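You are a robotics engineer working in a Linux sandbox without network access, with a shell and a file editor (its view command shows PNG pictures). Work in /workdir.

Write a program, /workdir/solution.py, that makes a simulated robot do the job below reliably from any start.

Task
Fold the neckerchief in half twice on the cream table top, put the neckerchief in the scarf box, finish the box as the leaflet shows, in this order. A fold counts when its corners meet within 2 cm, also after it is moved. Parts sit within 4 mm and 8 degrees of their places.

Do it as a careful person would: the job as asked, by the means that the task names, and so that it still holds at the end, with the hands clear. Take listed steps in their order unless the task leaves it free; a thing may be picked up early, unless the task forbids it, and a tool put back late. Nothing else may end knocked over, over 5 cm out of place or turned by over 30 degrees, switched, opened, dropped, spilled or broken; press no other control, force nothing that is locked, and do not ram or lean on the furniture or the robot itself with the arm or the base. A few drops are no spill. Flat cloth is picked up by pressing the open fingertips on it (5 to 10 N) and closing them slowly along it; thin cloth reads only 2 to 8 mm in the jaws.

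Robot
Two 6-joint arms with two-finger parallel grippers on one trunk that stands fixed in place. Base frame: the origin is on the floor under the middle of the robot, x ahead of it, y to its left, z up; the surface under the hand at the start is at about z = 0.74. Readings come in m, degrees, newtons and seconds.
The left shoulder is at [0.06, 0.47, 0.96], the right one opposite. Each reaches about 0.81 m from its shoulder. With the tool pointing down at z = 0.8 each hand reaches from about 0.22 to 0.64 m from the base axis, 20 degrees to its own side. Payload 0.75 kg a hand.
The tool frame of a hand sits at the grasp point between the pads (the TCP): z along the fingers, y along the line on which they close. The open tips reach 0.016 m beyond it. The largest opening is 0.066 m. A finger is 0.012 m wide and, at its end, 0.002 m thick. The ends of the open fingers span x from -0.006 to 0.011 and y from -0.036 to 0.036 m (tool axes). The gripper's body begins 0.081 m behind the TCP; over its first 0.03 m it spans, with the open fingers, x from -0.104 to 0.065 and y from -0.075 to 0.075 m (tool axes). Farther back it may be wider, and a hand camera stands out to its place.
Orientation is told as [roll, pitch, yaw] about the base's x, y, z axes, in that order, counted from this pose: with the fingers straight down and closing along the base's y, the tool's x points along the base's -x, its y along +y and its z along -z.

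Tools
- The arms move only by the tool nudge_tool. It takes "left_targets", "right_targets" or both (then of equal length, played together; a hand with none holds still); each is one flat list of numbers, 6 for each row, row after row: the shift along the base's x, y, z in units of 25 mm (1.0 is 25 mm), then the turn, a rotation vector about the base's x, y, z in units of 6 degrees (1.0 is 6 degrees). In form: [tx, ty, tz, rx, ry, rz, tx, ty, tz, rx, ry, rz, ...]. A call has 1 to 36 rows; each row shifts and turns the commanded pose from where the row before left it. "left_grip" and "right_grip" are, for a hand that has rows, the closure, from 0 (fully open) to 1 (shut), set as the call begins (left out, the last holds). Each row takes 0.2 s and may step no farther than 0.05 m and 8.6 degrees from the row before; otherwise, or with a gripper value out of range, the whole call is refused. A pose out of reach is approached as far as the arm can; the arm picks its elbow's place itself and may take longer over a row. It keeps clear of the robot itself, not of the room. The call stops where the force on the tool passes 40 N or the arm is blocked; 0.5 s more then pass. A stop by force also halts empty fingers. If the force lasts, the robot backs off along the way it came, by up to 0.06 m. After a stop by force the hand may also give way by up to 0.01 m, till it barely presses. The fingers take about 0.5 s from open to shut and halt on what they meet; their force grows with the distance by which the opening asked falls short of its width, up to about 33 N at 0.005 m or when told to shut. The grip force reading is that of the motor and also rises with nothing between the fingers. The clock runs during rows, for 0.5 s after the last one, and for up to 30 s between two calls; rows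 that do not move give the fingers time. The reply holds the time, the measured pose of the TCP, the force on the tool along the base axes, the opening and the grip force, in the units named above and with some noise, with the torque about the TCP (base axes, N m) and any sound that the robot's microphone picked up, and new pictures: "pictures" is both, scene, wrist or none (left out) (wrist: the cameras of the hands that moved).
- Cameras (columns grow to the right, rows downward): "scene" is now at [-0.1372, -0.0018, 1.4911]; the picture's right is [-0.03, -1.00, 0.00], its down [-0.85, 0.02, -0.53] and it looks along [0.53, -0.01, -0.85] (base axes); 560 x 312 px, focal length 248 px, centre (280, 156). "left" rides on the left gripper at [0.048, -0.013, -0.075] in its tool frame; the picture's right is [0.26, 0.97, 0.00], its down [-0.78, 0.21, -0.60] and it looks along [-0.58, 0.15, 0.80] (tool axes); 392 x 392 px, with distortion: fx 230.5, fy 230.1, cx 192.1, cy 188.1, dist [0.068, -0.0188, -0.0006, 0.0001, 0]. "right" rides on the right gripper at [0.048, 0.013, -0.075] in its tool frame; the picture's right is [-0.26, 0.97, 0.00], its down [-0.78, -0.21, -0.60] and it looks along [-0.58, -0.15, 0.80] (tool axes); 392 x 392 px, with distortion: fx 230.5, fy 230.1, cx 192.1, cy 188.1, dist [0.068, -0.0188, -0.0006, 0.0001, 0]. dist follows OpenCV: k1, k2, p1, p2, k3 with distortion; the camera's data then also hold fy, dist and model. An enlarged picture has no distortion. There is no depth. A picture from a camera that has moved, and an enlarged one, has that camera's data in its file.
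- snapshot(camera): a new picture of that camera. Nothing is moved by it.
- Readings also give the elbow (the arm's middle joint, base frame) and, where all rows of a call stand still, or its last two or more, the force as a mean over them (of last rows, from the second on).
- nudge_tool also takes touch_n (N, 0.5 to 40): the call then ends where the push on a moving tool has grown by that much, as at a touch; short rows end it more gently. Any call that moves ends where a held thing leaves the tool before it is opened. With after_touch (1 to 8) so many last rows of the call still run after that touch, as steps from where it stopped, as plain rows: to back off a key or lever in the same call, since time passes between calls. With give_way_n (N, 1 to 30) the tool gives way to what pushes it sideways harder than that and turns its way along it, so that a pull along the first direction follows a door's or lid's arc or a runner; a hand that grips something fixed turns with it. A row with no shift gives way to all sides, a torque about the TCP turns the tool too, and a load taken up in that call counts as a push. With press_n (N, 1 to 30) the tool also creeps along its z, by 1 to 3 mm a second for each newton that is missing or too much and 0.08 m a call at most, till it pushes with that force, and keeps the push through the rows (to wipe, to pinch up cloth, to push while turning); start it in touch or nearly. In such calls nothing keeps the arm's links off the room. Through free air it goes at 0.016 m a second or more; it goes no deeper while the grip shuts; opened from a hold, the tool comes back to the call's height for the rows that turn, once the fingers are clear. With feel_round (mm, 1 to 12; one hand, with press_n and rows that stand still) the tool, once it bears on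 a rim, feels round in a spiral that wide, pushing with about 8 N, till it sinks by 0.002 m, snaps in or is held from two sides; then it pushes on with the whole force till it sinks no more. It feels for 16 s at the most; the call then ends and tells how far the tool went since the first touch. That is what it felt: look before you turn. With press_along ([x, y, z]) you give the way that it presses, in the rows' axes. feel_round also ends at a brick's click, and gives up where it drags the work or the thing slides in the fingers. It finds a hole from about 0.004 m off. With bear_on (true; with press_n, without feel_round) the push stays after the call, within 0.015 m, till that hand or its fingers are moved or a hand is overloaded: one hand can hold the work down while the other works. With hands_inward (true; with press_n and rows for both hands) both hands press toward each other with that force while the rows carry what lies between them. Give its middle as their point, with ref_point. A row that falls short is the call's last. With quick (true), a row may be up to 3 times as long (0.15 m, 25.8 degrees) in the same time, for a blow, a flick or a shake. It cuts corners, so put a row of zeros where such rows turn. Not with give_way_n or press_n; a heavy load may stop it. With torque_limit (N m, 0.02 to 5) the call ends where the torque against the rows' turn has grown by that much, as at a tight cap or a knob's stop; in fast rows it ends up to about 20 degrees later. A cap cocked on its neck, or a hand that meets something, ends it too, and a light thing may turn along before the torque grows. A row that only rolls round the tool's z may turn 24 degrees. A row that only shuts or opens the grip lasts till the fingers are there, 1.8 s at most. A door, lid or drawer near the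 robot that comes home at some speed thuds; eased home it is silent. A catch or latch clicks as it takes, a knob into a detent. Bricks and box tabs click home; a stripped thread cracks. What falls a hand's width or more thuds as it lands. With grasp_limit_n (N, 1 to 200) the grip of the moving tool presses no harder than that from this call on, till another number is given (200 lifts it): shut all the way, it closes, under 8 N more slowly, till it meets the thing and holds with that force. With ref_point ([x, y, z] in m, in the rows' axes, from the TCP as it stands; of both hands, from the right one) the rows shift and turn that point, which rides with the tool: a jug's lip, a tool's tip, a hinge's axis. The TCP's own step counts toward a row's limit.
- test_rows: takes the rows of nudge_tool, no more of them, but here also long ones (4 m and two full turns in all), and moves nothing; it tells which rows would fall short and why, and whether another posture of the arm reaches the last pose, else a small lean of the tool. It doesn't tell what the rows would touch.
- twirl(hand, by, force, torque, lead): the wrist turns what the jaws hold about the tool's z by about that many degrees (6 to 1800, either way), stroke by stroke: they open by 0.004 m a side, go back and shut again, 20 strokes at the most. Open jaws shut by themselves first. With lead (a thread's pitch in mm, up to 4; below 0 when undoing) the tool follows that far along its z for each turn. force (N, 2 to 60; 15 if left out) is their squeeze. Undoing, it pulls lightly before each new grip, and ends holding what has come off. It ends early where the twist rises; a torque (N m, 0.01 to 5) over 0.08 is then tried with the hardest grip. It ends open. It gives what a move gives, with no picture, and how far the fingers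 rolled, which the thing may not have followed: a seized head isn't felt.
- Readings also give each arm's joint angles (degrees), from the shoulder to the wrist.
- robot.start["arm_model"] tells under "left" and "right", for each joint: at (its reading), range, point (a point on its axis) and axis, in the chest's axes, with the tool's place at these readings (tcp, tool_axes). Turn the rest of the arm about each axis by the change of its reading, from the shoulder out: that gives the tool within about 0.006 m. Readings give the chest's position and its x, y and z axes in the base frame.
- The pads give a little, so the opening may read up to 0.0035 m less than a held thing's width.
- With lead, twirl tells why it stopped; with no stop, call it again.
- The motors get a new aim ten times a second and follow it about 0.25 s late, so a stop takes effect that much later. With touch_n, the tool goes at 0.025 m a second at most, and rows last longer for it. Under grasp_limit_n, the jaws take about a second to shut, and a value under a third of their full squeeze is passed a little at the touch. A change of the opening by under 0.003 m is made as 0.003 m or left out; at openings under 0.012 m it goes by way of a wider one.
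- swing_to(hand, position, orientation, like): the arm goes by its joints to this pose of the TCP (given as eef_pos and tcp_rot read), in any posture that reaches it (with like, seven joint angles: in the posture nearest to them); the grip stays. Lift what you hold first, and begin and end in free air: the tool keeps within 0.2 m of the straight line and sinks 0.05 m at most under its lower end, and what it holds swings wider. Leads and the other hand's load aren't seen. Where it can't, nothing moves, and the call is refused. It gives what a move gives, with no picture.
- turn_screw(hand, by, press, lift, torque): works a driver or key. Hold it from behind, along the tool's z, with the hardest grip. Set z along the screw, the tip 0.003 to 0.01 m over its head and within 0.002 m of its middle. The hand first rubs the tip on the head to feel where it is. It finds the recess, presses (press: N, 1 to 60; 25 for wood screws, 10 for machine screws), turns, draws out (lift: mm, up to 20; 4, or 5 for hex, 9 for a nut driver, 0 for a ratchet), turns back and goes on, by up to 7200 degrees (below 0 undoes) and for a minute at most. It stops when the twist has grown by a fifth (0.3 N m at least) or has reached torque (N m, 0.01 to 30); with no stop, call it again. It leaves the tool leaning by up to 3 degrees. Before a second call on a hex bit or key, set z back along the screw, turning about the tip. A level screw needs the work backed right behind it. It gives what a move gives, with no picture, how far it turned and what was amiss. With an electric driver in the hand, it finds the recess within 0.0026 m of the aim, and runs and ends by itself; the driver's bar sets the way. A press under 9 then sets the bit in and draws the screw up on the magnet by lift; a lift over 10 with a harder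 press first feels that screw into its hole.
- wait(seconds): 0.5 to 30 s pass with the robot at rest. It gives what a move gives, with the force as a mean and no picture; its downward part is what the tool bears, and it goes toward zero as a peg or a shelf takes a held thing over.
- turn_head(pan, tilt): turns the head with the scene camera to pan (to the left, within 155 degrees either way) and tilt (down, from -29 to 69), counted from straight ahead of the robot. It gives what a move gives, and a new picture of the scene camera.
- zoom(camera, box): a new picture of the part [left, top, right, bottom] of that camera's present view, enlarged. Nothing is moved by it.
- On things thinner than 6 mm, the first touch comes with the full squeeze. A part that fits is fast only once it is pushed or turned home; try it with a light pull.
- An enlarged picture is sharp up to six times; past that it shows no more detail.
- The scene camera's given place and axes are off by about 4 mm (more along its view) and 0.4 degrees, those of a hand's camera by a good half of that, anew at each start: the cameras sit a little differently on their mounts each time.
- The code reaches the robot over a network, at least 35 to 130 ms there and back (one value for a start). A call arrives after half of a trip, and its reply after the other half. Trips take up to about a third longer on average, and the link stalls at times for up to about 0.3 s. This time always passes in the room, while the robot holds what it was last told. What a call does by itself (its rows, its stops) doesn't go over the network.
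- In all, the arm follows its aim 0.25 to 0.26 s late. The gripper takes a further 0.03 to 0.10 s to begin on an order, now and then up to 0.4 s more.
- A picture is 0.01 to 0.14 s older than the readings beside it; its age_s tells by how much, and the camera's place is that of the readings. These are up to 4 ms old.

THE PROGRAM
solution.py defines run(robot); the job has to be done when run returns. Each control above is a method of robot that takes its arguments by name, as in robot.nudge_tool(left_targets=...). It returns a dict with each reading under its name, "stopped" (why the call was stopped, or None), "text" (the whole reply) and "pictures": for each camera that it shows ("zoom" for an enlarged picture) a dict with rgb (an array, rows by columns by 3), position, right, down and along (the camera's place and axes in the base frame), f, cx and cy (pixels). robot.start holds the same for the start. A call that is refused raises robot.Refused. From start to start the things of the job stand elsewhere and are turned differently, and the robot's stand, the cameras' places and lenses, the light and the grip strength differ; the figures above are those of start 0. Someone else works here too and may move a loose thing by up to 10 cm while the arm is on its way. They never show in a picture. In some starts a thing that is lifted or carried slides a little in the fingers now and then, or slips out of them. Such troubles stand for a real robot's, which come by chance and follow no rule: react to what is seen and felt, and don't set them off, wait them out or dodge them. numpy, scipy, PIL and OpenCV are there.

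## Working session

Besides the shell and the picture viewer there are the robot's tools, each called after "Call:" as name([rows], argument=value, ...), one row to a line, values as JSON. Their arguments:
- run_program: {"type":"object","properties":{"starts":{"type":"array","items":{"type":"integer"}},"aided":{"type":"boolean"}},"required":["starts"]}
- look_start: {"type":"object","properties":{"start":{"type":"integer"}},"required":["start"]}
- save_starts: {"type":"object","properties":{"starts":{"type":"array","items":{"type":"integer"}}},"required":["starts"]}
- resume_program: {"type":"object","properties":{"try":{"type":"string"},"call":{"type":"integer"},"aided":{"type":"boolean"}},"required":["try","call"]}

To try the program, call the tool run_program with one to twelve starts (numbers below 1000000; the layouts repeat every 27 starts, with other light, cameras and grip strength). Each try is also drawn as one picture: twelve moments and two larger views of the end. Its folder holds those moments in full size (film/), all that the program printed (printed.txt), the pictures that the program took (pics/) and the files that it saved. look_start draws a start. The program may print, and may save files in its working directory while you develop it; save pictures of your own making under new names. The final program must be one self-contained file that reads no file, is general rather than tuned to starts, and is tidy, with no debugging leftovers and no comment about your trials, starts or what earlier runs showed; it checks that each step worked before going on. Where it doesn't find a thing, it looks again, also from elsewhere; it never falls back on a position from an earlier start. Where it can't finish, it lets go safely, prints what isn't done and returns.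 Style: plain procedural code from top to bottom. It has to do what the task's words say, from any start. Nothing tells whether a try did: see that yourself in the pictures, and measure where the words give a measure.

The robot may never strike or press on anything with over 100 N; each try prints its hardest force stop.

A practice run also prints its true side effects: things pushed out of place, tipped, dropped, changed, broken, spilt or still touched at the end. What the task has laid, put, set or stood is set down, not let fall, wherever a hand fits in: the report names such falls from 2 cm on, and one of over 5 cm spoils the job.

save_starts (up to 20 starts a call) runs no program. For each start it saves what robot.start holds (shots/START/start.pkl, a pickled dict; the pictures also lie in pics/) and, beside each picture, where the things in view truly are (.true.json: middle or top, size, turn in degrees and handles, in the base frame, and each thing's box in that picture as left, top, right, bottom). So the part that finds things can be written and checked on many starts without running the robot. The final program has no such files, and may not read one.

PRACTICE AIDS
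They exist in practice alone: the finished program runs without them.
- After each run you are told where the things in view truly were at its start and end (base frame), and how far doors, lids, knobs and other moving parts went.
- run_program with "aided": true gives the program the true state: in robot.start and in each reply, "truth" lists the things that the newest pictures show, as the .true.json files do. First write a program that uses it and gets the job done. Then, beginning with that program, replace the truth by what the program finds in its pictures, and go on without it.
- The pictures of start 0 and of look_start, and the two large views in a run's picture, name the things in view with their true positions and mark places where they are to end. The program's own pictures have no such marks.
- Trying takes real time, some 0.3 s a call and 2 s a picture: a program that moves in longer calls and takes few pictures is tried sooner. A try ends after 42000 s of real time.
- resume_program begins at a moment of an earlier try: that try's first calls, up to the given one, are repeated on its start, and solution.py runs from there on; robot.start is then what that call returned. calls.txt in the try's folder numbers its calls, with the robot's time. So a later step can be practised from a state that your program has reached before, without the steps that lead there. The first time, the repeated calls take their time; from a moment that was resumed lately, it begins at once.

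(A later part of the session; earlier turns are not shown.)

```bash
cd /workdir && cat dev/p7_cloth.py dev/p8_dev.py
```

```text
# ---------------------------------------------------------------- holding the cloth

CLOTH_SQUEEZE = 7
PINCH_SPAN = 0.045
ONE_LAYER = 0.00245                         # a pinched single layer reads less than this
CORNER_HOLD = np.array([0.031, 0.015])      # along the edge on which the jaws close, and in from it


def holds_cloth(*hands):
    return all(opening(hand) > 0.0012 for hand in hands)


def pinch_choice(hand, xy, way, wish=None):
    """(cost, yaw, lean) of the easiest pinch at xy that closes along `way`; the cost is infinite if there is none."""
    best = (np.inf, 0.0, 0.0)
    out, blocks = outward(hand, xy), np.vstack([[PLATE], carton_blocks("box"), carton_blocks("lid")])
    for yaw in (out + wrap(bearing(way) + side - out) for side in (90, -90)):
        ahead = 1 if abs(yaw - out) < 90 else -1
        for lean in np.array([0, 6, 12, -8, 18, 24, -16, 30, 36]) * ahead:
            T = tool_pose(above(xy, 0.0), yaw, lean)
            if clearance(gripper_points(T, PINCH_SPAN), blocks) > 0.008 and reaches(hand, T, shifted(T, UP * 0.08)):
                best = min(best, (abs(lean) / 15 + abs(yaw - (out if wish is None else wish)) / 90, yaw, lean))
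                break
    return best


def hover(spots, aside=0.0):
    """Brings the open hands over their spots (xy, yaw, lean), each from its own side, and has their cameras look."""
    goals = {hand: tool_pose(above(xy, 0.075), yaw, lean) for hand, (xy, yaw, lean) in spots.items()}
    if aside:
        swing({hand: shifted(T, [0, aside * SIDE[hand], 0.03]) for hand, T in goals.items()})
    swing(goals, grips={hand: JAWS for hand in spots}, rest=2, pictures="wrist")


def close_look(hand, plan, xy, radius=0.09, within=0.017):
    """Where the hand's picture shows the bit of cloth that the plan has at xy; None if it is no longer there."""
    view = hand_view(hand)
    close = cloth_plan(view, xy - 0.12, xy + 0.12)
    points = xy + patch((-radius, radius), (-radius, radius))
    near_cloth = cv2.dilate(plan["red"].astype(np.float32), np.ones((9, 9))) * cv2.erode(plan["seen"].astype(np.float32), np.ones((7, 7)), borderValue=0)
    points = points[(np.linalg.norm(points - xy, axis=1) < radius) & (plan_sample(plan, near_cloth, points) > 0.5)]
    shift = np.zeros(2)
    for blur in (0.005, 0.002):
        due = plan_at(plan, points, blur)[0]

        def misses(shift):
            ink, seen = plan_at(close, points + shift, blur)
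            return (ink - seen * due) / max(np.linalg.norm(seen * due), 1e-3)
        shift = least_squares(lambda shift: np.r_[misses(shift), 10 * shift], shift, x_scale=1e-3, max_nfev=12).x
    note("close look", hand, shift * 1000, "%.2f" % (misses(shift) ** 2).sum())
    dump("close_" + hand, (view, plan["view"], xy))
    return xy + shift if (misses(shift) ** 2).sum() < 0.85 and np.linalg.norm(shift) < within else None


def come_down(goals, span):
    """Lowers the hands to their goals in steps that never go back up, so that the joints' friction keeps its way."""
    for attempt in range(3):
        glide({hand: [shifted(T, UP * 0.04)] for hand, T in goals.items()}, step=0.02, grips=span if isinstance(span, dict) else dict.fromkeys(goals, span))
        for room in (0.029, 0.021, 0.015, 0.01, 0.006, 0.003):
            glide({hand: [shifted(T, UP * min(room, pose(hand)[2, 3] - T[2, 3] - 0.0015))] for hand, T in goals.items()}, step=0.015)
        note("down", [(pose(hand) - T)[:3, 3] * 1000 for hand, T in goals.items()])
        if all(abs((pose(hand) - T)[:2, 3] @ T[:2, 1]) < 0.002 for hand, T in goals.items()):
            break


def press_on(spots, high=0.0, span=PINCH_SPAN, force=7):
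    """Presses the open fingertips evenly on the cloth at each spot (xy, yaw, lean)."""
    come_down({hand: tool_pose(above(xy, 0.002 + high), yaw, lean) for hand, (xy, yaw, lean) in spots.items()}, span)
    still(spots, 8, press_n=force, press_along=[0, 0, -1])
    level = {hand: np.r_[0, 0, 0, np.cross(UP, pose(hand)[:3, 1]) * pose(hand)[2, 1]] for hand in spots}
    nudge({hand: [row] + [np.zeros(6)] * 3 for hand, row in level.items()}, press_n=force, press_along=[0, 0, -1])
    note("pressed", [(tips(hand) - above(spots[hand][0], 0)) * 1000 for hand in spots])
    peek("pressed", spots)


def gather(hands, force=7):
    """Shuts the pressing fingers slowly."""
    still(hands, 10, {hand: 0 for hand in hands}, press_n=force, press_along=[0, 0, -1], grasp_limit_n=CLOTH_SQUEEZE)
    stuck = [hand for hand in hands if opening(hand) > 0.0055]
    if stuck:
        note("stuck", [opening(hand) for hand in hands])
        still(stuck, 5, dict.fromkeys(stuck, 0), press_n=force, grasp_limit_n=CLOTH_SQUEEZE + 2)
    note("pinched", [(hand, opening(hand)) for hand in hands])
    peek("pinched", hands)


def pinch(spots, high=0.0):
    """Pinches the cloth at each spot (xy, yaw, lean) and lifts a little; tells whether the hands have it."""
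    press_on(spots, high)
    gather(list(spots))
    lift(spots, 0.04)
    note("lifted", [opening(hand) for hand in spots])
    return holds_cloth(*spots) and all(opening(hand) < 0.007 for hand in spots)


def leaning_poses(hand, points, sag=0.025):
    """Tool poses for (x, y, height, yaw) of the fingertips, leaning outward as far as the reach asks for."""
    leans = [0]
    for *xy, height, yaw in points:
        out = outward(hand, xy)             # the motors' aim lies above and beyond the sagging hand
        poses = ((lean, tool_pose(above(xy, height), yaw, lean, out)) for lean in range(max(leans[-1] - 8, 0), 110, 4))
        leans.append(next((lean for lean, T in poses if reaches(hand, T, shifted(T, sag * np.r_[heading(out) / 2, 1]), margin=5)), None))
        if leans[-1] is None:
            raise Trouble(f"the {hand} arm cannot carry the cloth to {np.round([*xy, height], 2)}")
    leans, steps = np.array(leans[1:]), np.arange(len(points))
    leans = (leans - 6 * abs(steps[:, None] - steps)).max(1)
    leans = np.convolve(np.pad(leans, 1, "edge"), [0.25, 0.5, 0.25], "valid")
    return [tool_pose(above(xy, height), yaw, lean, outward(hand, xy)) for (*xy, height, yaw), lean in zip(points, leans)]


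def haul(paths, brisk=False, **options):
    """Takes the fingertips through (x, y, height, yaw), in one quick row each if brisk; tells whether they have got there
    with the cloth."""
    points = {hand: [np.r_[tips(hand) - UP * W["table"], yaw_of(hand)]] for hand in paths}
    for goals in zip(*paths.values()):
        count = 3 if brisk else 1 + int(max(max(dist(points[hand][-1][:3], goal[:3]) / 0.03, abs(points[hand][-1][3] - goal[3]) / 6)
                                            for hand, goal in zip(paths, goals)))
        for hand, goal in zip(paths, goals):
            points[hand] += list(np.linspace(points[hand][-1], goal, count + 1)[1:])
    for hand, way in points.items():        # the wrist does not roll all the way round
        for point in way[1:]:
            point[3] = np.clip(point[3], outward(hand, point) - 160, outward(hand, point) + 160)
    begun = 1
    for sag in (0.025, 0.055):              # an arm that has fallen short goes on with more lean
        poses = {hand: leaning_poses(hand, way[begun:], sag) for hand, way in points.items()}
        if brisk:
            glide({hand: way[2::3] for hand, way in poses.items()}, 0.148, 24.0, quick=True, **options)
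        else:
            glide(poses, 0.046, **options)
        left = sum(np.linalg.norm(np.array(way)[:, :3] + UP * W["table"] - tips(hand), axis=1) for hand, way in points.items())
        note("haul", [((tips(hand) - above(way[-1], way[-1][2])) * 1000).round() for hand, way in points.items()], [opening(hand) for hand in paths])
        if left[-1] < 0.04 * len(paths) or brisk or W["reply"]["stopped"] or not holds_cloth(*paths):
            break
        begun = max(int(left.argmin()), 1)
    return holds_cloth(*paths) and left[-1] < 0.05 * len(paths)


def haul_both(path, half, yaws, **options):
    """Takes both hands, `half` to either side of the cloth's middle line, through (x, height)."""
    return haul({hand: [(x, cloth_middle() + SIDE[hand] * half, height, yaws[hand]) for x, height in path] for hand in HANDS},
                **options)


def let_go(*hands):
    """Opens the hands and draws them back from the cloth."""
    still(hands, 3, dict.fromkeys(hands, 0.035))
    glide({hand: [shifted(pose(hand), -0.07 * pose(hand)[:3, 2])] for hand in hands}, step=0.015)


def put_down():
    """Lays what the hands still hold of the cloth on the middle of the table, and parks them."""
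    holding = [hand for hand in HANDS if holds_cloth(hand) and opening(hand) < 0.015 and tips(hand)[2] > W["table"] + 0.05]
    for hand in HANDS:
        if hand not in holding and tips(hand)[2] < W["table"] + 0.06:
            still([hand], 3, {hand: max(opening(hand), 0.035)})
    park(*(hand for hand in HANDS if hand not in holding))
    if holding:
        half = min(dist(tips("left"), tips("right")) / 2, 0.15) if len(holding) == 2 else 0.05
        try:
            uncross_wrists(holding)
            haul({hand: [(x, cloth_middle() + SIDE[hand] * half, height, np.clip(yaw_of(hand), -135, 135))
                         for x, height in ((0.36, np.clip(tips(hand)[2] - W["table"], 0.15, 0.3)), (0.46, 0.04))] for hand in holding})
        finally:
            let_go(*holding)
            park(*holding)


# ---------------------------------------------------------------- spreading the cloth

def hold_on(hand, sheet, u, doubt):
    """A hold on the sheet's first edge, at the length u along it."""
    xy, corner = on_sheet(sheet, (u, CORNER_HOLD[1])), bool(u < CLOTH / 2)
    inward = bearing(unit(sheet[2]) + corner * unit(sheet[1]))
    cost, yaw, lean = pinch_choice(hand, xy, sheet[1], inward + SIDE[hand] * 40)
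    return {"hand": hand, "spot": (xy, yaw, lean), "corner": corner, "cost": cost + doubt,
            "twist": SIDE[hand] * 40 + wrap(yaw - inward - SIDE[hand] * 40), "sense": np.sign(np.linalg.det(sheet[1:]))}


def corner_holds(hand, plan, sheets):
    """Holds at flat corners, closing along each sheet's first edge."""
    near = patch((0.006, 0.065), (0.006, 0.03))
    return [hold_on(hand, sheet, CORNER_HOLD[0], 4 * (print_misses(plan, sheet, near, 0.002) ** 2).sum()) for sheet in sheets]


def single_holds(hands, plan, worth, borders=True):
    """Holds on a single layer, the best first. worth(xy) tells how well a place suits; below zero it does not."""
    corners = [way for sheet, _ in find_corners(plan, 0.42) if worth(sheet[0]) > 0 for way in (sheet, flipped(sheet))]
    edges = [(sheet, 3 + 8 * miss - worth(xy)) for sheet, miss in (find_borders(plan) if borders else [])
             for xy in [on_sheet(sheet, (CLOTH / 2, 0))] if worth(xy) > 0]
    holds = [hold for hand in hands for hold in corner_holds(hand, plan, corners)]
    holds += [hold_on(hand, sheet, CLOTH / 2, doubt) for hand in hands for sheet, doubt in sorted(edges, key=lambda edge: edge[1])[:12]]
    return sorted((hold for hold in holds if hold["cost"] < np.inf), key=lambda hold: hold["cost"])


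def take_hold(plan, hold, thickest=ONE_LAYER):
    """Pinches the cloth at a hold; lets go again if more than one layer has come along."""
    hand, (xy, yaw, lean) = hold["hand"], hold["spot"]
    dump("tip", (plan["view"], [], hold["spot"]))
    note("HOLD", hand, "corner" * hold["corner"], xy, "%.0f %.0f cost %.1f twist %.0f" % (yaw, lean, hold["cost"], hold["twist"]))
    hover({hand: hold["spot"]})
    xy = close_look(hand, plan, xy, 0.04, 0.012)
    if xy is not None and pinch({hand: (xy, yaw, lean)}, 0.002) and opening(hand) < thickest:
        return True
    if xy is not None:
        lift([hand], -0.025)
        let_go(hand)
    park(hand)
    return False


def table_end():
    """An x at which cloth hangs down in front of the table. Drawn up over the edge from there, it cannot tuck under."""
    return 0.175 + ahead()


def trail_tip(hold, turned, lower):
    """Lets the cloth hang from one hold and draws it onto the table, so that its farthest corner trails. Gives the way to that."""
    hand, side = hold["hand"], SIDE[hold["hand"]]
    start, end = np.array([table_end(), -side * 0.07]), np.array([0.59 + ahead(), side * 0.19])
    yaw = hold["twist"] - side * (148 - turned)
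    up = [(*tips(hand)[:2], 0.3, yaw_of(hand)), (0.3, -side * 0.02, 0.55, yaw), (*start, 0.55, yaw)]
    over = [(*start, 0.4 - lower, yaw), (*(start + end) / 2, 0.37 - lower, yaw), (*end, 0.27 - lower, yaw)]
    return unit(start - end) if haul({hand: up}, rest=5) and haul({hand: over}, rest=1) else None


def on_corner(hold):
    """Whether a hand has a corner and nothing else."""
    return hold["corner"] and opening(hold["hand"]) < ONE_LAYER


def trail_corner(holds, half):
    """Lets the cloth hang from two holds and draws it onto the table. Gives the plan and the holds on corners that trail
    there, the best first: those next to a corner that is held."""
    yaws = {hand: hold["twist"] - SIDE[hand] * 90 for hand, hold in holds.items()}
    near = table_end()
    if not haul_both([(0.42, 0.3), (0.3, 0.44), (near, 0.44)], half, yaws, rest=5):
        return None, []
    oc("hang0")
    if not haul_both([(near, 0.22), (near + 0.2, 0.19), (near + 0.42, 0.07)], half, yaws, rest=1):
        return None, []
    plan = see_cloth()
    dump("trail", plan["view"])
    meet("TRAILED")
    sheets, found = [way for sheet, _ in find_corners(plan, 0.42) for way in (sheet, flipped(sheet))], []
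    keepers = [hand for hand in HANDS if on_corner(holds[hand])]
    for keeper in keepers or HANDS:
        for sheet in sheets:
            way = tips(keeper)[:2] - sheet[0]
            if 0.25 < np.linalg.norm(way) < 0.4 and unit(way) @ unit(sheet[1]) > 0.9 or not keepers and way[0] > 0.15:
                along, across = corner_holds(OTHER[keeper], plan, [sheet, flipped(sheet)])
                shared = {"last": bool(keepers), "sense": along["sense"]}
                doubt = 1.5 * (bool(keepers) and along["sense"] != SIDE[OTHER[keeper]])
                found += [{**hold, **shared, "across": k, "cost": hold["cost"] + 2 * k + doubt} for k, hold in enumerate((along, across))]
    return plan, sorted((hold for hold in found if hold["cost"] < np.inf), key=lambda hold: hold["cost"])


def hang_by_two_corners(plan, attempt):
    """From any heap: gets a corner into each hand, two that are neighbours. Gives the holds, the older first, or None.

    Hung from a point of its edge, the cloth ends in a corner; hung from that point and that corner, in a neighbour of it.
    """
    middle = np.median(W["cloth"], axis=0)
    choices = single_holds(HANDS, plan, lambda xy: 10 * dist(xy, middle))
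    choices = [hold for k, hold in enumerate(choices) if all(dist(hold["spot"][0], other["spot"][0]) > 0.025 for other in choices[:k])]
    if attempt % 4 >= min(len(choices) + 1, 3) or not choices:
        return fetch_cloth(attempt // 2)
    kept, new, lower = choices[attempt % 4 % len(choices)], None, 0.0
    if not take_hold(plan, kept, 0.003 + 0.001 * (attempt % 4)):
        return None
    for turned in (0, 50, -40, 90, 0, 50):
        if new is None:
            way = trail_tip(kept, turned, lower)
            if way is None:
                return None
            plan = see_cloth()
            dump("trail", plan["view"])
            meet("TRAILED")
            last = ((plan["low"] + cloth_outline(plan)[0] * plan["cell"]) @ way).max()
            if last - tips(kept["hand"])[:2] @ way < 0.2:
                lower = min(lower + 0.1, 0.2)
            choices = single_holds([OTHER[kept["hand"]]], plan, lambda xy: 20 * (xy @ way - last + 0.1), on_corner(kept) or turned == 90)
            if not choices or not take_hold(plan, choices[0]):
                continue
            new = choices[0]
        mark("PC")
        holds = {hold["hand"]: hold for hold in (kept, new)}
        half = dist(tips("left"), tips("right")) / 2
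        plan, choices = trail_corner(holds, half)
        if not choices and holds_cloth(*HANDS):
            plan, choices = trail_corner(holds, half - 0.03)
        if not holds_cloth(*HANDS):
            return None
        free = choices[0]["hand"] if choices else (kept if on_corner(new) else new)["hand"]
        kept, new, lower = holds[OTHER[free]], None, 0.0
        let_go(free)
        if choices and take_hold(plan, choices[0]):
            new = choices[0]
            if new["last"]:
                return kept, new
        else:
            park(free)
    return None


def hang_taut(yaws, most):
    """Lifts the cloth by two corners and takes the hands apart till it holds them back, or up to `most`. Gives half their
    distance, or None if the cloth is lost."""
    def apart(step):
        nudge({hand: [[0, SIDE[hand] * step / 2, 0, 0, 0, 0], np.zeros(6)] for hand in HANDS})
        return tips("left")[1] - tips("right")[1]
    x, _, z = (tips("left") + tips("right")) / 2
    if not haul_both([(np.clip(x, 0.36, 0.48), height) for height in (np.clip(z - W["table"], 0.15, 0.39), 0.39)], 0.124, yaws):
        return None
    widths = [apart(0.012)]
    while widths[-1] < most - 0.008 and len(widths) < 16:
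        widths.append(apart(0.012))
        if widths[-1] - widths[-2] < 0.006:
            widths.append(apart(-0.026))
            break
    note("taut", np.array(widths) * 1000)
    return widths[-1] / 2 if holds_cloth(*HANDS) else None


# The x and the height of the hands. The first way begins with a level run, so that the hem trails when it lands and does not tuck under.
LAY_TOWARD = [(0.655, 0.412), (0.517, 0.392), (0.455, 0.29), (0.41, 0.155), (0.315, 0.068), (0.262, 0.018)]
LAY_AWAY = [(0.175, 0.29), (0.3, 0.27), (0.45, 0.2), (0.56, 0.11), (0.617, 0.05), (0.635, 0.028)]


def lay_flat(half, yaws, toward):
    """Lays out the cloth that hangs taut from two corners. It is to trail on the side on which it leaves the fingers."""
    reach = shoulder("left")[0] + np.sqrt(0.7 ** 2 - (shoulder("left")[1] + abs(cloth_middle()) - half) ** 2)
    path = [(min(x + ahead(), reach), height) for x, height in (LAY_TOWARD if toward else LAY_AWAY)]
    if toward:
        laid = haul_both(path[:1], half, yaws, rest=10) and haul_both(path[1:], half, yaws, brisk=True, rest=2)
        dump("laid", see_cloth()["view"]); meet("LAID")  # DEV
    else:
        laid = haul_both([(0.3, 0.47), (table_end(), 0.47)], half, yaws, rest=6) and haul_both(path, half, yaws, rest=2)
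    if laid:
        let_go(*HANDS)


# ======== development only
import pickle, base64, zlib, time
np.set_printoptions(precision=3, suppress=True, linewidth=200)
LOG = open("log.txt", "w")
CALLS = [0]; CPU = [0]
def note(*a):
    print("%.0f #%d" % (W["reply"]["time_s"], CALLS[0]), *a, file=LOG, flush=True)
class Tap:
    def __init__(self, robot): self._r = robot; self.start = robot.start; self.Refused = robot.Refused
    def __getattr__(self, name):
        def call(**kw):
            cpu = time.process_time() - CPU[0]; r = getattr(self._r, name)(**kw); CALLS[0] += 1; CPU[0] = time.process_time()
            if kw.get('quick'): note('quick rows', len(kw.get('left_targets', kw.get('right_targets'))) // 6, 'took %.2f cpu %.2f' % (r['time_s'] - W['reply']['time_s'], cpu))
            if r.get("truth"):
                for t in r["truth"]: TRUTH[t["name"] + ("" if "centre" in t else " top")] = t
            if r.get("stopped") and "as much as was asked" not in r["stopped"] or "short" in r["text"]:
                note("!!", name, r.get("stopped"), [l for l in r["text"].split("\n") if "short" in l])
            for l in r["text"].split("\n"):
                if "sound" in l or "hear" in l: note("~~", l)
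            return r
        return call
TRUTH = {}
def mark(name):
    if "MOCK" in globals(): return
    pickle.dump(({k: v for k, v in W.items() if k != "robot" and isinstance(k, str)}, CALLS[0]), open("mark_%03d_%s.pkl" % (CALLS[0], name), "wb"))
    note("MARK", name, CALLS[0])
def dump(name, obj):
    pickle.dump((obj, {k: v for k, v in W.items() if k != "robot" and isinstance(k, str)}, dict(TRUTH)), open("%03d_%s.pkl" % (CALLS[0], name), "wb"))
def begin(robot):
    if STATE:
        st = robot.start
        key = min(STATE, key=lambda k: abs(k[-1] - st.get("time_s", k[-1])) + (np.abs(np.array(k[:-1]) - st["left_joint angles"]).sum() if "left_joint angles" in st else 0))
        state, n = pickle.loads(zlib.decompress(base64.b64decode(STATE[key])))
        W.update(state); W["robot"] = Tap(robot); CALLS[0] = n; W["reply"]["pictures"] = {}
        if "left_eef_pos" in robot.start: W["reply"] = robot.start
        note("resumed", n, list(st)[:6]); look()
        return False
    W.update(robot=Tap(robot), reply=robot.start, table=0.74, scene={"mount": np.eye(4)})
    load_arms(robot.start)
    return True
def oc(tag=''):
    look()
    if 'neckerchief' not in TRUTH: return None
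    t=TRUTH['neckerchief']; note(tag,np.array(t['own_corners']).ravel(),t['lies_open']); return np.array(t['own_corners'])
def st(tag,h):
    r=W['reply']; note(tag,tips(h),r[h+'_ft_force'],r[h+'_grip_width'],r[h+'_gripper_force'])
PEEK=[0]
def peek(tag,hands):
    if PEEK[0]:
        for h in hands: dump("peek_%s_%s"%(tag,h),hand_view(h))
def meet(tag):
    c=oc(tag)
    if c is not None:
        d=sorted((round(1000*dist(c[i],c[j])),i,j) for i in range(4) for j in range(i)); note(tag,'MEET',d[:2],'max',d[-1][0])
    return c
OFFSET={'left':0,'right':0}
def hanging(tag):
    c=oc()
    if c is None: return
    for h in HANDS:
        t=tips(h); k=np.argsort(abs(c[:,1]-t[1]))[:2]; note(tag,h,k,[(c[i]-t)*1000 for i in sorted(k)])
OPT={}
import os
def pick(options):
    k=len(os.listdir('/workdir/runs')); note('PICK',k,options[k%len(options)]); return options[k%len(options)]
C0=[None]
def drawn(tag):
    c=oc()
    if c is not None and C0[0] is not None: note('DRAWN',tag,((c-C0[0])[:,1]*1000).round())
SHOTS=[]
def where():
    import traceback, sys
    return '<'.join(f.name for f in traceback.extract_tb(sys.exc_info()[2])[::-1])
def true_state(plan):
    c=meet('STATE'); dump('state',plan['view'])
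    if c is None: return 'open'
    d=sorted(dist(c[i],c[j]) for i in range(4) for j in range(i))
    if d[-1]<.02: return 'twice'
    o=TRUTH['neckerchief']['lies_open']
    if d[1]<.02 and .34<d[2] and d[-1]<.42 and .42<o<.58: return 'once'
    return 'open'
```

```bash
cd /workdir && cat dev/p1_core.py
```

```text
"""Folds the neckerchief twice, packs it and five small gifts into the scarf box, and puts the lid on.

All lengths are in metres in the base frame and all angles in degrees, joint angles (radians) apart.
"""
import cv2
import numpy as np
from scipy.ndimage import map_coordinates
from scipy.optimize import least_squares
from scipy.spatial import ConvexHull
from scipy.spatial.transform import Rotation

HANDS = ("left", "right")
SIDE = {"left": 1, "right": -1}
OTHER = {"left": "right", "right": "left"}
JOINTS = [0, 1, 3, 4, 5, 6]                 # the third of the seven readings is no joint
UP = np.array([0.0, 0.0, 1.0])
FINGERS_DOWN = np.diag([-1.0, 1.0, -1.0])
TIP = 0.016                                 # fingertips beyond the TCP
JAWS = 0.066                                # widest opening

W = {}                                      # the robot, its last reply and all that has been measured


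class Trouble(Exception):
    """A step that cannot be finished."""


# ---------------------------------------------------------------- geometry

def unit(v):
    v = np.asarray(v, float)
    return v / max(np.linalg.norm(v), 1e-12)


def dist(a, b):
    return float(np.linalg.norm(np.asarray(a, float) - np.asarray(b, float)))


def wrap(angle, period=360.0):
    return (angle + period / 2) % period - period / 2


def heading(angle):
    return np.array([np.cos(np.radians(angle)), np.sin(np.radians(angle))])


def bearing(v):
    return float(np.degrees(np.arctan2(v[1], v[0])))


def turn(rotvec):
    return cv2.Rodrigues(np.asarray(rotvec, float))[0]


def turn_of(matrix):
    return Rotation.from_matrix(matrix).as_rotvec()


def frame(position, rotation=None):
    T = np.eye(4)
    T[:3, 3] = position
    if rotation is not None:
        T[:3, :3] = rotation
    return T


def apply(T, points):
    return np.asarray(points, float) @ T[:3, :3].T + T[:3, 3]


def shifted(T, by):
    return frame(T[:3, 3] + by, T[:3, :3])


def above(xy, height):
    """The point that lies `height` over the table at xy."""
    return np.array([xy[0], xy[1], W["table"] + height])


def flat_frame(place, height=0.0):
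    """The frame of a thing that lies level at place = (x, y, yaw)."""
    return frame(above(place, height), turn(UP * np.radians(place[2])))


def tool_pose(point, yaw, lean=0.0, toward=None, depth=TIP):
    """The TCP pose that has the point `depth` along the fingers at `point`.

    The jaws close across the direction `yaw`; the fingers lean by `lean` toward the direction `toward`.
    """
    axis = np.append(heading((yaw if toward is None else toward) - 90), 0)
    R = turn(axis * np.radians(lean)) @ turn(UP * np.radians(yaw)) @ FINGERS_DOWN
    return frame(np.asarray(point, float) - depth * R[:, 2], R)


def between(A, B, t):
    R = turn(t * turn_of(B[:3, :3] @ A[:3, :3].T)) @ A[:3, :3]
    return frame(A[:3, 3] * (1 - t) + B[:3, 3] * t, R)


def gap(A, B):
    """The distance and the angle between two poses."""
    return dist(A[:3, 3], B[:3, 3]), float(np.degrees(np.linalg.norm(turn_of(B[:3, :3] @ A[:3, :3].T))))


# ---------------------------------------------------------------- the arms

def load_arms(start):
    chest = np.array(start["chest position"])
    for hand in HANDS:
        model = start["arm_model"][hand]
        W[hand] = {
            "at": np.radians(model["at"])[JOINTS],
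            "range": np.radians(model["range"])[JOINTS],
            "axes": np.array([unit(model["axis"][j]) for j in JOINTS]),
            "points": np.array(model["point"])[JOINTS] + chest,
            "tool": frame(model["tcp"] + chest, Rotation.from_matrix(np.array(model["tool_axes"]).T).as_matrix()),
            "offsets": np.zeros(6),         # true joint angles minus their readings
            "base": np.eye(4),              # true place of the whole arm, from its given one
            "mount": np.eye(4),             # true place of the hand's camera, from its given one
        }


def chain(hand, q):
    """The tool pose at the joint angles q, with each joint's axis and a point on it."""
    arm, T, axes, points = W[hand], np.eye(4), [], []
    for axis, point, angle in zip(arm["axes"], arm["points"], q - arm["at"]):
        axes.append(T[:3, :3] @ axis)
        points.append(apply(T, point))
        R = turn(axis * angle)
        T = T @ frame(point - R @ point, R)
    return T @ arm["tool"], np.array(axes), np.array(points)


def shoulder(hand):
    return W[hand]["points"][1]


def outward(hand, point):
    """The direction from the hand's shoulder to a point."""
    return bearing(np.asarray(point)[:2] - shoulder(hand)[:2])


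def solve_arm(hand, goal, seed=None, margin=3.0):
    """True joint angles, elbow up, that give the pose; None if the arm cannot take it."""
    goal = np.linalg.inv(W[hand]["base"]) @ goal
    if seed is None:
        waist = np.radians(outward(hand, goal[:3, 3] - 0.2 * goal[:3, 2])) * W[hand]["axes"][0][2]
        q = np.array([waist, 0.3, 1.4, 0.0, 1.2, 0.0])
        T, axes, _ = chain(hand, q)
        x = turn(np.cross(goal[:3, 2], T[:3, 2])) @ goal[:3, 0]
        q[5] = np.arctan2(np.cross(T[:3, 0], x) @ axes[5], T[:3, 0] @ x)
    else:
        q = np.array(seed)
    for _ in range(40):
        T, axes, points = chain(hand, q)
        error = np.r_[goal[:3, 3] - T[:3, 3], 0.2 * turn_of(goal[:3, :3] @ T[:3, :3].T)]
        if np.linalg.norm(error) < 2e-5:
            break
        J = np.vstack([np.cross(axes, T[:3, 3] - points).T, 0.2 * axes.T])
        step = np.linalg.solve(J.T @ J + 1e-5 * np.eye(6), J.T @ error)
        q += step * min(1.0, 0.3 / np.abs(step).max())
    else:
        return None
    if seed is None:
        q[5] = wrap(q[5], 2 * np.pi)
    low, high = W[hand]["range"].T
    room = np.radians(margin)
    if (q < low + room).any() or (q > high - room).any():
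        return None
    if q[2] < np.radians(20) + room or q[2] > np.radians(155):
        return None                         # stretched or folded up
    if margin >= 0 and (q[4] < np.radians(12) or abs(q[3]) > np.radians(100)):
        return None                         # close to a wrist flip
    return q


def reaches(hand, *poses, margin=3.0):
    """Whether the arm can pass through these poses, one after the other."""
    q = None
    for T in poses:
        q = solve_arm(hand, T, q, margin)
        if q is None:
            return False
    return True


def read_joints(hand, reply=None):
    return np.radians((reply or W["reply"])[hand + "_joint angles"])[JOINTS]


def read_pose(hand, reply=None):
    reply = reply or W["reply"]
    R = Rotation.from_euler("xyz", reply[hand + "_tcp_rot"], degrees=True).as_matrix()
    return frame(reply[hand + "_eef_pos"], R @ FINGERS_DOWN)


def correction(hand, q, errors):
    """What takes a pose as read at the joint readings q to the true one."""
    return errors["base"] @ chain(hand, q + errors["offsets"])[0] @ np.linalg.inv(chain(hand, q)[0])


def pose(hand):
    """The true pose of the TCP."""
    return correction(hand, read_joints(hand), W[hand]) @ read_pose(hand)


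def tips(hand):
    return apply(pose(hand), [0, 0, TIP])


def yaw_of(hand):
    """The yaw that the hand has once its lean is taken out, within half a turn of the way from its shoulder."""
    R = pose(hand)[:3, :3]
    R = turn(unit(np.cross(R[:, 2], -UP)) * np.arccos(np.clip(-R[2, 2], -1, 1))) @ R
    out = outward(hand, tips(hand))
    return out + wrap(bearing(-R[:, 0]) - out)


def opening(hand):
    return W["reply"][hand + "_grip_width"]


# ---------------------------------------------------------------- moving

def nudge(rows, grips=None, **options):
    """One call of nudge_tool. rows: for each hand (n, 6) steps in metres and radians; grips: openings."""
    scale = np.array([1 / 0.025] * 3 + [np.degrees(1) / 6] * 3)
    for hand, steps in rows.items():
        options[hand + "_targets"] = (np.asarray(steps, float) * scale).ravel().tolist()
    for hand, width in (grips or {}).items():
        options[hand + "_grip"] = float(np.clip(1 - width / JAWS, 0, 1))
    W["reply"] = W["robot"].nudge_tool(**options)
    return W["reply"]


def still(hands, count=1, grips=None, **options):
    return nudge({hand: np.zeros((count, 6)) for hand in hands}, grips, **options)


def play(postures, rest=0, grips=None, **options):
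    """Takes the arms through true joint angles, one set a row, and then rests for some rows."""
    rows = {}
    for hand, path in postures.items():
        poses = [chain(hand, q - W[hand]["offsets"])[0] for q in path]
        poses.insert(0, chain(hand, read_joints(hand))[0])
        poses[0][:3, 3] = read_pose(hand)[:3, 3]
        rows[hand] = [np.r_[B[:3, 3] - A[:3, 3], turn_of(B[:3, :3] @ A[:3, :3].T)] for A, B in zip(poses, poses[1:])]
        rows[hand] += [np.zeros(6)] * rest
    count = len(next(iter(rows.values())))
    calls = -(-count // 36)
    for k, part in enumerate(np.array_split(np.arange(count), calls)):
        chosen = {key: value for key, value in options.items() if key != "pictures" or k == calls - 1}
        reply = nudge({hand: [steps[i] for i in part] for hand, steps in rows.items()}, grips, **chosen)
        if reply["stopped"]:
            break
    return reply


def posture(hand):
    return read_joints(hand) + W[hand]["offsets"]


def glide(paths, step=0.03, swivel=7.0, **options):
    """Moves each hand along straight lines through its list of poses; the hands keep time."""
    now = {hand: pose(hand) for hand in paths}
    postures = {hand: [posture(hand)] for hand in paths}
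    for goals in zip(*paths.values()):
        gaps = [gap(now[hand], goal) for hand, goal in zip(paths, goals)]
        count = int(np.ceil(max(max(d / step, a / swivel, 0.01) for d, a in gaps)))
        for hand, goal in zip(paths, goals):
            for i in range(1, count + 1):
                q = solve_arm(hand, between(now[hand], goal, i / count), postures[hand][-1], margin=-3.0)
                if q is None:
                    raise Trouble(f"the {hand} arm cannot follow its path")
                postures[hand].append(q)
            now[hand] = goal
    return play({hand: path[1:] for hand, path in postures.items()}, **options)


def swing(goals, step=0.04, **options):
    """Moves the hands by their joints to these poses, never lower on the way than at the lower end."""
    ends = {}
    for hand, goal in goals.items():
        ends[hand] = solve_arm(hand, goal, margin=0.0)
        if ends[hand] is None:
            raise Trouble(f"the {hand} arm cannot reach {np.round(goal[:3, 3], 2)}")
    t = np.linspace(0, 1, 25)[:, None]
    count = 1
    for hand, end in ends.items():
        poses = [chain(hand, q)[0] for q in posture(hand) * (1 - t) + end * t]
        pace = max(max(d / step, a / 7.5) for d, a in map(gap, poses, poses[1:]))
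        count = max(count, int(np.ceil(pace * 24)))
    postures = {}
    for hand, end in ends.items():
        t = np.linspace(0, 1, count + 1)[1:, None]
        floor = min(pose(hand)[2, 3], goals[hand][2, 3])
        postures[hand] = []
        for q in posture(hand) * (1 - t) + end * t:
            T = W[hand]["base"] @ chain(hand, q)[0]
            raised = solve_arm(hand, shifted(T, UP * (floor - T[2, 3])), q, -3.0) if T[2, 3] < floor else None
            postures[hand].append(q if raised is None else raised)
    return play(postures, **options)


def cross_wrist(hand, pitch):
    """Bends the wrist through its straight position to this angle, while the fingertips keep their place."""
    q = posture(hand)
    place = apply(chain(hand, q)[0], [0, 0, TIP]) + 0.01 * UP
    q[4] = np.radians(pitch)
    for _ in range(10):
        T, axes, points = chain(hand, q)
        tip = apply(T, [0, 0, TIP])
        q[:3] += np.linalg.solve(np.cross(axes[:3], tip - points[:3]).T, place - tip)
    q -= W[hand]["offsets"]
    T = chain(hand, q)[0]
    angles = Rotation.from_matrix(T[:3, :3] @ FINGERS_DOWN).as_euler("xyz", degrees=True)
    W["reply"] = W["robot"].swing_to(hand=hand, position=T[:3, 3].tolist(), orientation=angles.tolist(),
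                                     like=np.insert(np.degrees(q), 2, 0).tolist())


def uncross_wrists(hands):
    for hand in hands:
        if posture(hand)[4] < 0:
            cross_wrist(hand, 25)


def settle(goals, within=0.002, tries=3, **options):
    """Corrects what sag and friction have left between the hands and their goals."""
    for _ in range(tries):
        off = [hand for hand in goals if gap(pose(hand), goals[hand])[0] > within]
        if not off:
            break
        glide({hand: [goals[hand]] for hand in off}, step=0.01, rest=1, **options)


def rest_pose(hand):
    return tool_pose(shoulder(hand) + [0.24, 0.2 * SIDE[hand], 0.06], 0)


def park(*hands, **options):
    """Takes the hands up and out to the sides, where they hide nothing from the head camera."""
    hands = [hand for hand in hands if gap(pose(hand), rest_pose(hand))[0] > 0.03]
    low = {hand: [shifted(pose(hand), UP * (W["table"] + 0.13 - tips(hand)[2]))]
           for hand in hands if tips(hand)[2] < W["table"] + 0.11}
    low = {hand: path for hand, path in low.items() if reaches(hand, pose(hand), *path, margin=-3.0)}
    if low:
        glide(low)
    uncross_wrists(hands)
    if hands:
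        swing({hand: rest_pose(hand) for hand in hands}, **options)


# ---------------------------------------------------------------- the cameras

def given_frame(picture):
    axes = np.stack([picture["right"], picture["down"], picture["along"]], 1)
    return frame(picture["position"], Rotation.from_matrix(axes).as_matrix())


def view_of(picture, camera):
    """A picture together with the true place of its camera."""
    view = {"rgb": picture["rgb"], "camera": camera, "given": given_frame(picture), "dist": picture.get("dist"),
            "f": np.array([picture["f"], picture.get("fy", picture["f"])]),
            "centre": np.array([picture["cx"], picture["cy"]])}
    if camera != "scene":
        view["q"] = read_joints(camera)
        view["tool"] = pose(camera)
        view["opening"] = opening(camera)
    view["T"] = camera_frame(view, W[camera])
    return view


def camera_frame(view, errors):
    T = view["given"] @ errors["mount"]
    return T if view["camera"] == "scene" else correction(view["camera"], view["q"], errors) @ T


def distort(view, xy):
    if view["dist"] is None:
        return xy
    k1, k2, p1, p2, k3 = view["dist"]
    x, y = xy[..., 0], xy[..., 1]
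    r = np.minimum(x * x + y * y, 2.5)
    gain = 1 + k1 * r + k2 * r ** 2 + k3 * r ** 3
    return np.stack([x * gain + 2 * p1 * x * y + p2 * (r + 2 * x * x),
                     y * gain + p1 * (r + 2 * y * y) + 2 * p2 * x * y], -1)


def project(view, points, T=None):
    """Pixel coordinates of points; the middle of the first pixel is (0.5, 0.5)."""
    T = view["T"] if T is None else T
    local = (np.asarray(points, float) - T[:3, 3]) @ T[:3, :3]
    return distort(view, local[..., :2] / np.maximum(local[..., 2:], 1e-3)) * view["f"] + view["centre"]


def rays(view, pixels):
    seen = (np.asarray(pixels, float) - view["centre"]) / view["f"]
    xy = seen.copy()
    for _ in range(6):
        xy += seen - distort(view, xy)
    return np.concatenate([xy, np.ones_like(xy[..., :1])], -1) @ view["T"][:3, :3].T


def on_level(view, pixels, height):
    """Where the rays through these pixels pass at `height` over the table."""
    way, eye = rays(view, pixels), view["T"][:3, 3]
    return eye + way * ((W["table"] + height - eye[2]) / np.minimum(way[..., 2:], -1e-3))


def sample(image, pixels):
    return map_coordinates(image, [pixels[..., 1] - 0.5, pixels[..., 0] - 0.5], order=1, mode="nearest")


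def in_picture(view, pixels, border=1):
    rows, columns = view["rgb"].shape[:2]
    return ((pixels > border) & (pixels < np.array([columns, rows]) - border)).all(-1)


def look():
    W["overview"] = view_of(W["robot"].snapshot(camera="scene")["pictures"]["scene"], "scene")
    return W["overview"]


def look_at(points, border=0.02):
    """An enlarged picture from the head camera that shows these points and a border round them."""
    wide = W["overview"]
    points = np.atleast_2d(points)
    pixels = project(wide, np.vstack([points + d for d in np.vstack([np.eye(3), -np.eye(3)]) * border]))
    size = np.array(wide["rgb"].shape[1::-1])
    half = size / 2 * np.clip((np.ptp(pixels, axis=0) / size).max(), 1 / 6, 0.9)
    middle = np.clip((pixels.min(0) + pixels.max(0)) / 2, half, size - half)
    box = np.round(np.r_[middle - half, middle + half]).astype(int).tolist()
    return view_of(W["robot"].zoom(camera="scene", box=box)["pictures"]["zoom"], "scene")


def hand_view(hand):
    """The picture that came with the last reply, or a new one."""
    pictures = W["reply"]["pictures"]
    return view_of((pictures if hand in pictures else W["robot"].snapshot(camera=hand)["pictures"])[hand], hand)


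def plan_of(view, low, high, height, cell):
    """The picture redrawn from above at `height` over the table: rows go with x, columns with y."""
    x, y = np.meshgrid(np.arange(low[0], high[0], cell), np.arange(low[1], high[1], cell), indexing="ij")
    pixels = project(view, np.stack([x, y, np.full_like(x, W["table"] + height)], -1))
    where = (pixels - 0.5).astype(np.float32)
    return cv2.remap(view["rgb"], where[..., 0], where[..., 1], cv2.INTER_LINEAR), in_picture(view, pixels)


def learn_tint(view):
    """Notes the colour of the cream table top in this camera: colours are told relative to it."""
    rgb, seen = plan_of(view, (0.25, -0.6), (0.7, 0.6), 0.0, 0.005)
    colours = rgb[seen].astype(float)
    light = colours[:, 1] > 0.7 * np.percentile(colours[:, 1], 90)
    W[view["camera"]]["tint"] = np.median(colours[light], 0)


def colour(view, rgb=None, blur=0.8):
    """Redness, blueness and lightness (logarithms; the table top has zero of each)."""
    rgb = cv2.GaussianBlur((view["rgb"] if rgb is None else rgb).astype(np.float32), (0, 0), blur)
    tint = W[view["camera"]]["tint"]
    r, g, b = np.moveaxis(np.log(rgb / tint + 0.04), -1, 0) - np.log(1.04)
    return r - g, b - g, np.maximum(np.maximum(r, g), b)


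def navy(view, rgb=None):
    red, blue, light = colour(view, rgb)
    return (blue - red > 0.4) & (red < 0.05) & (blue > 0.25) & (light < -0.1)
```

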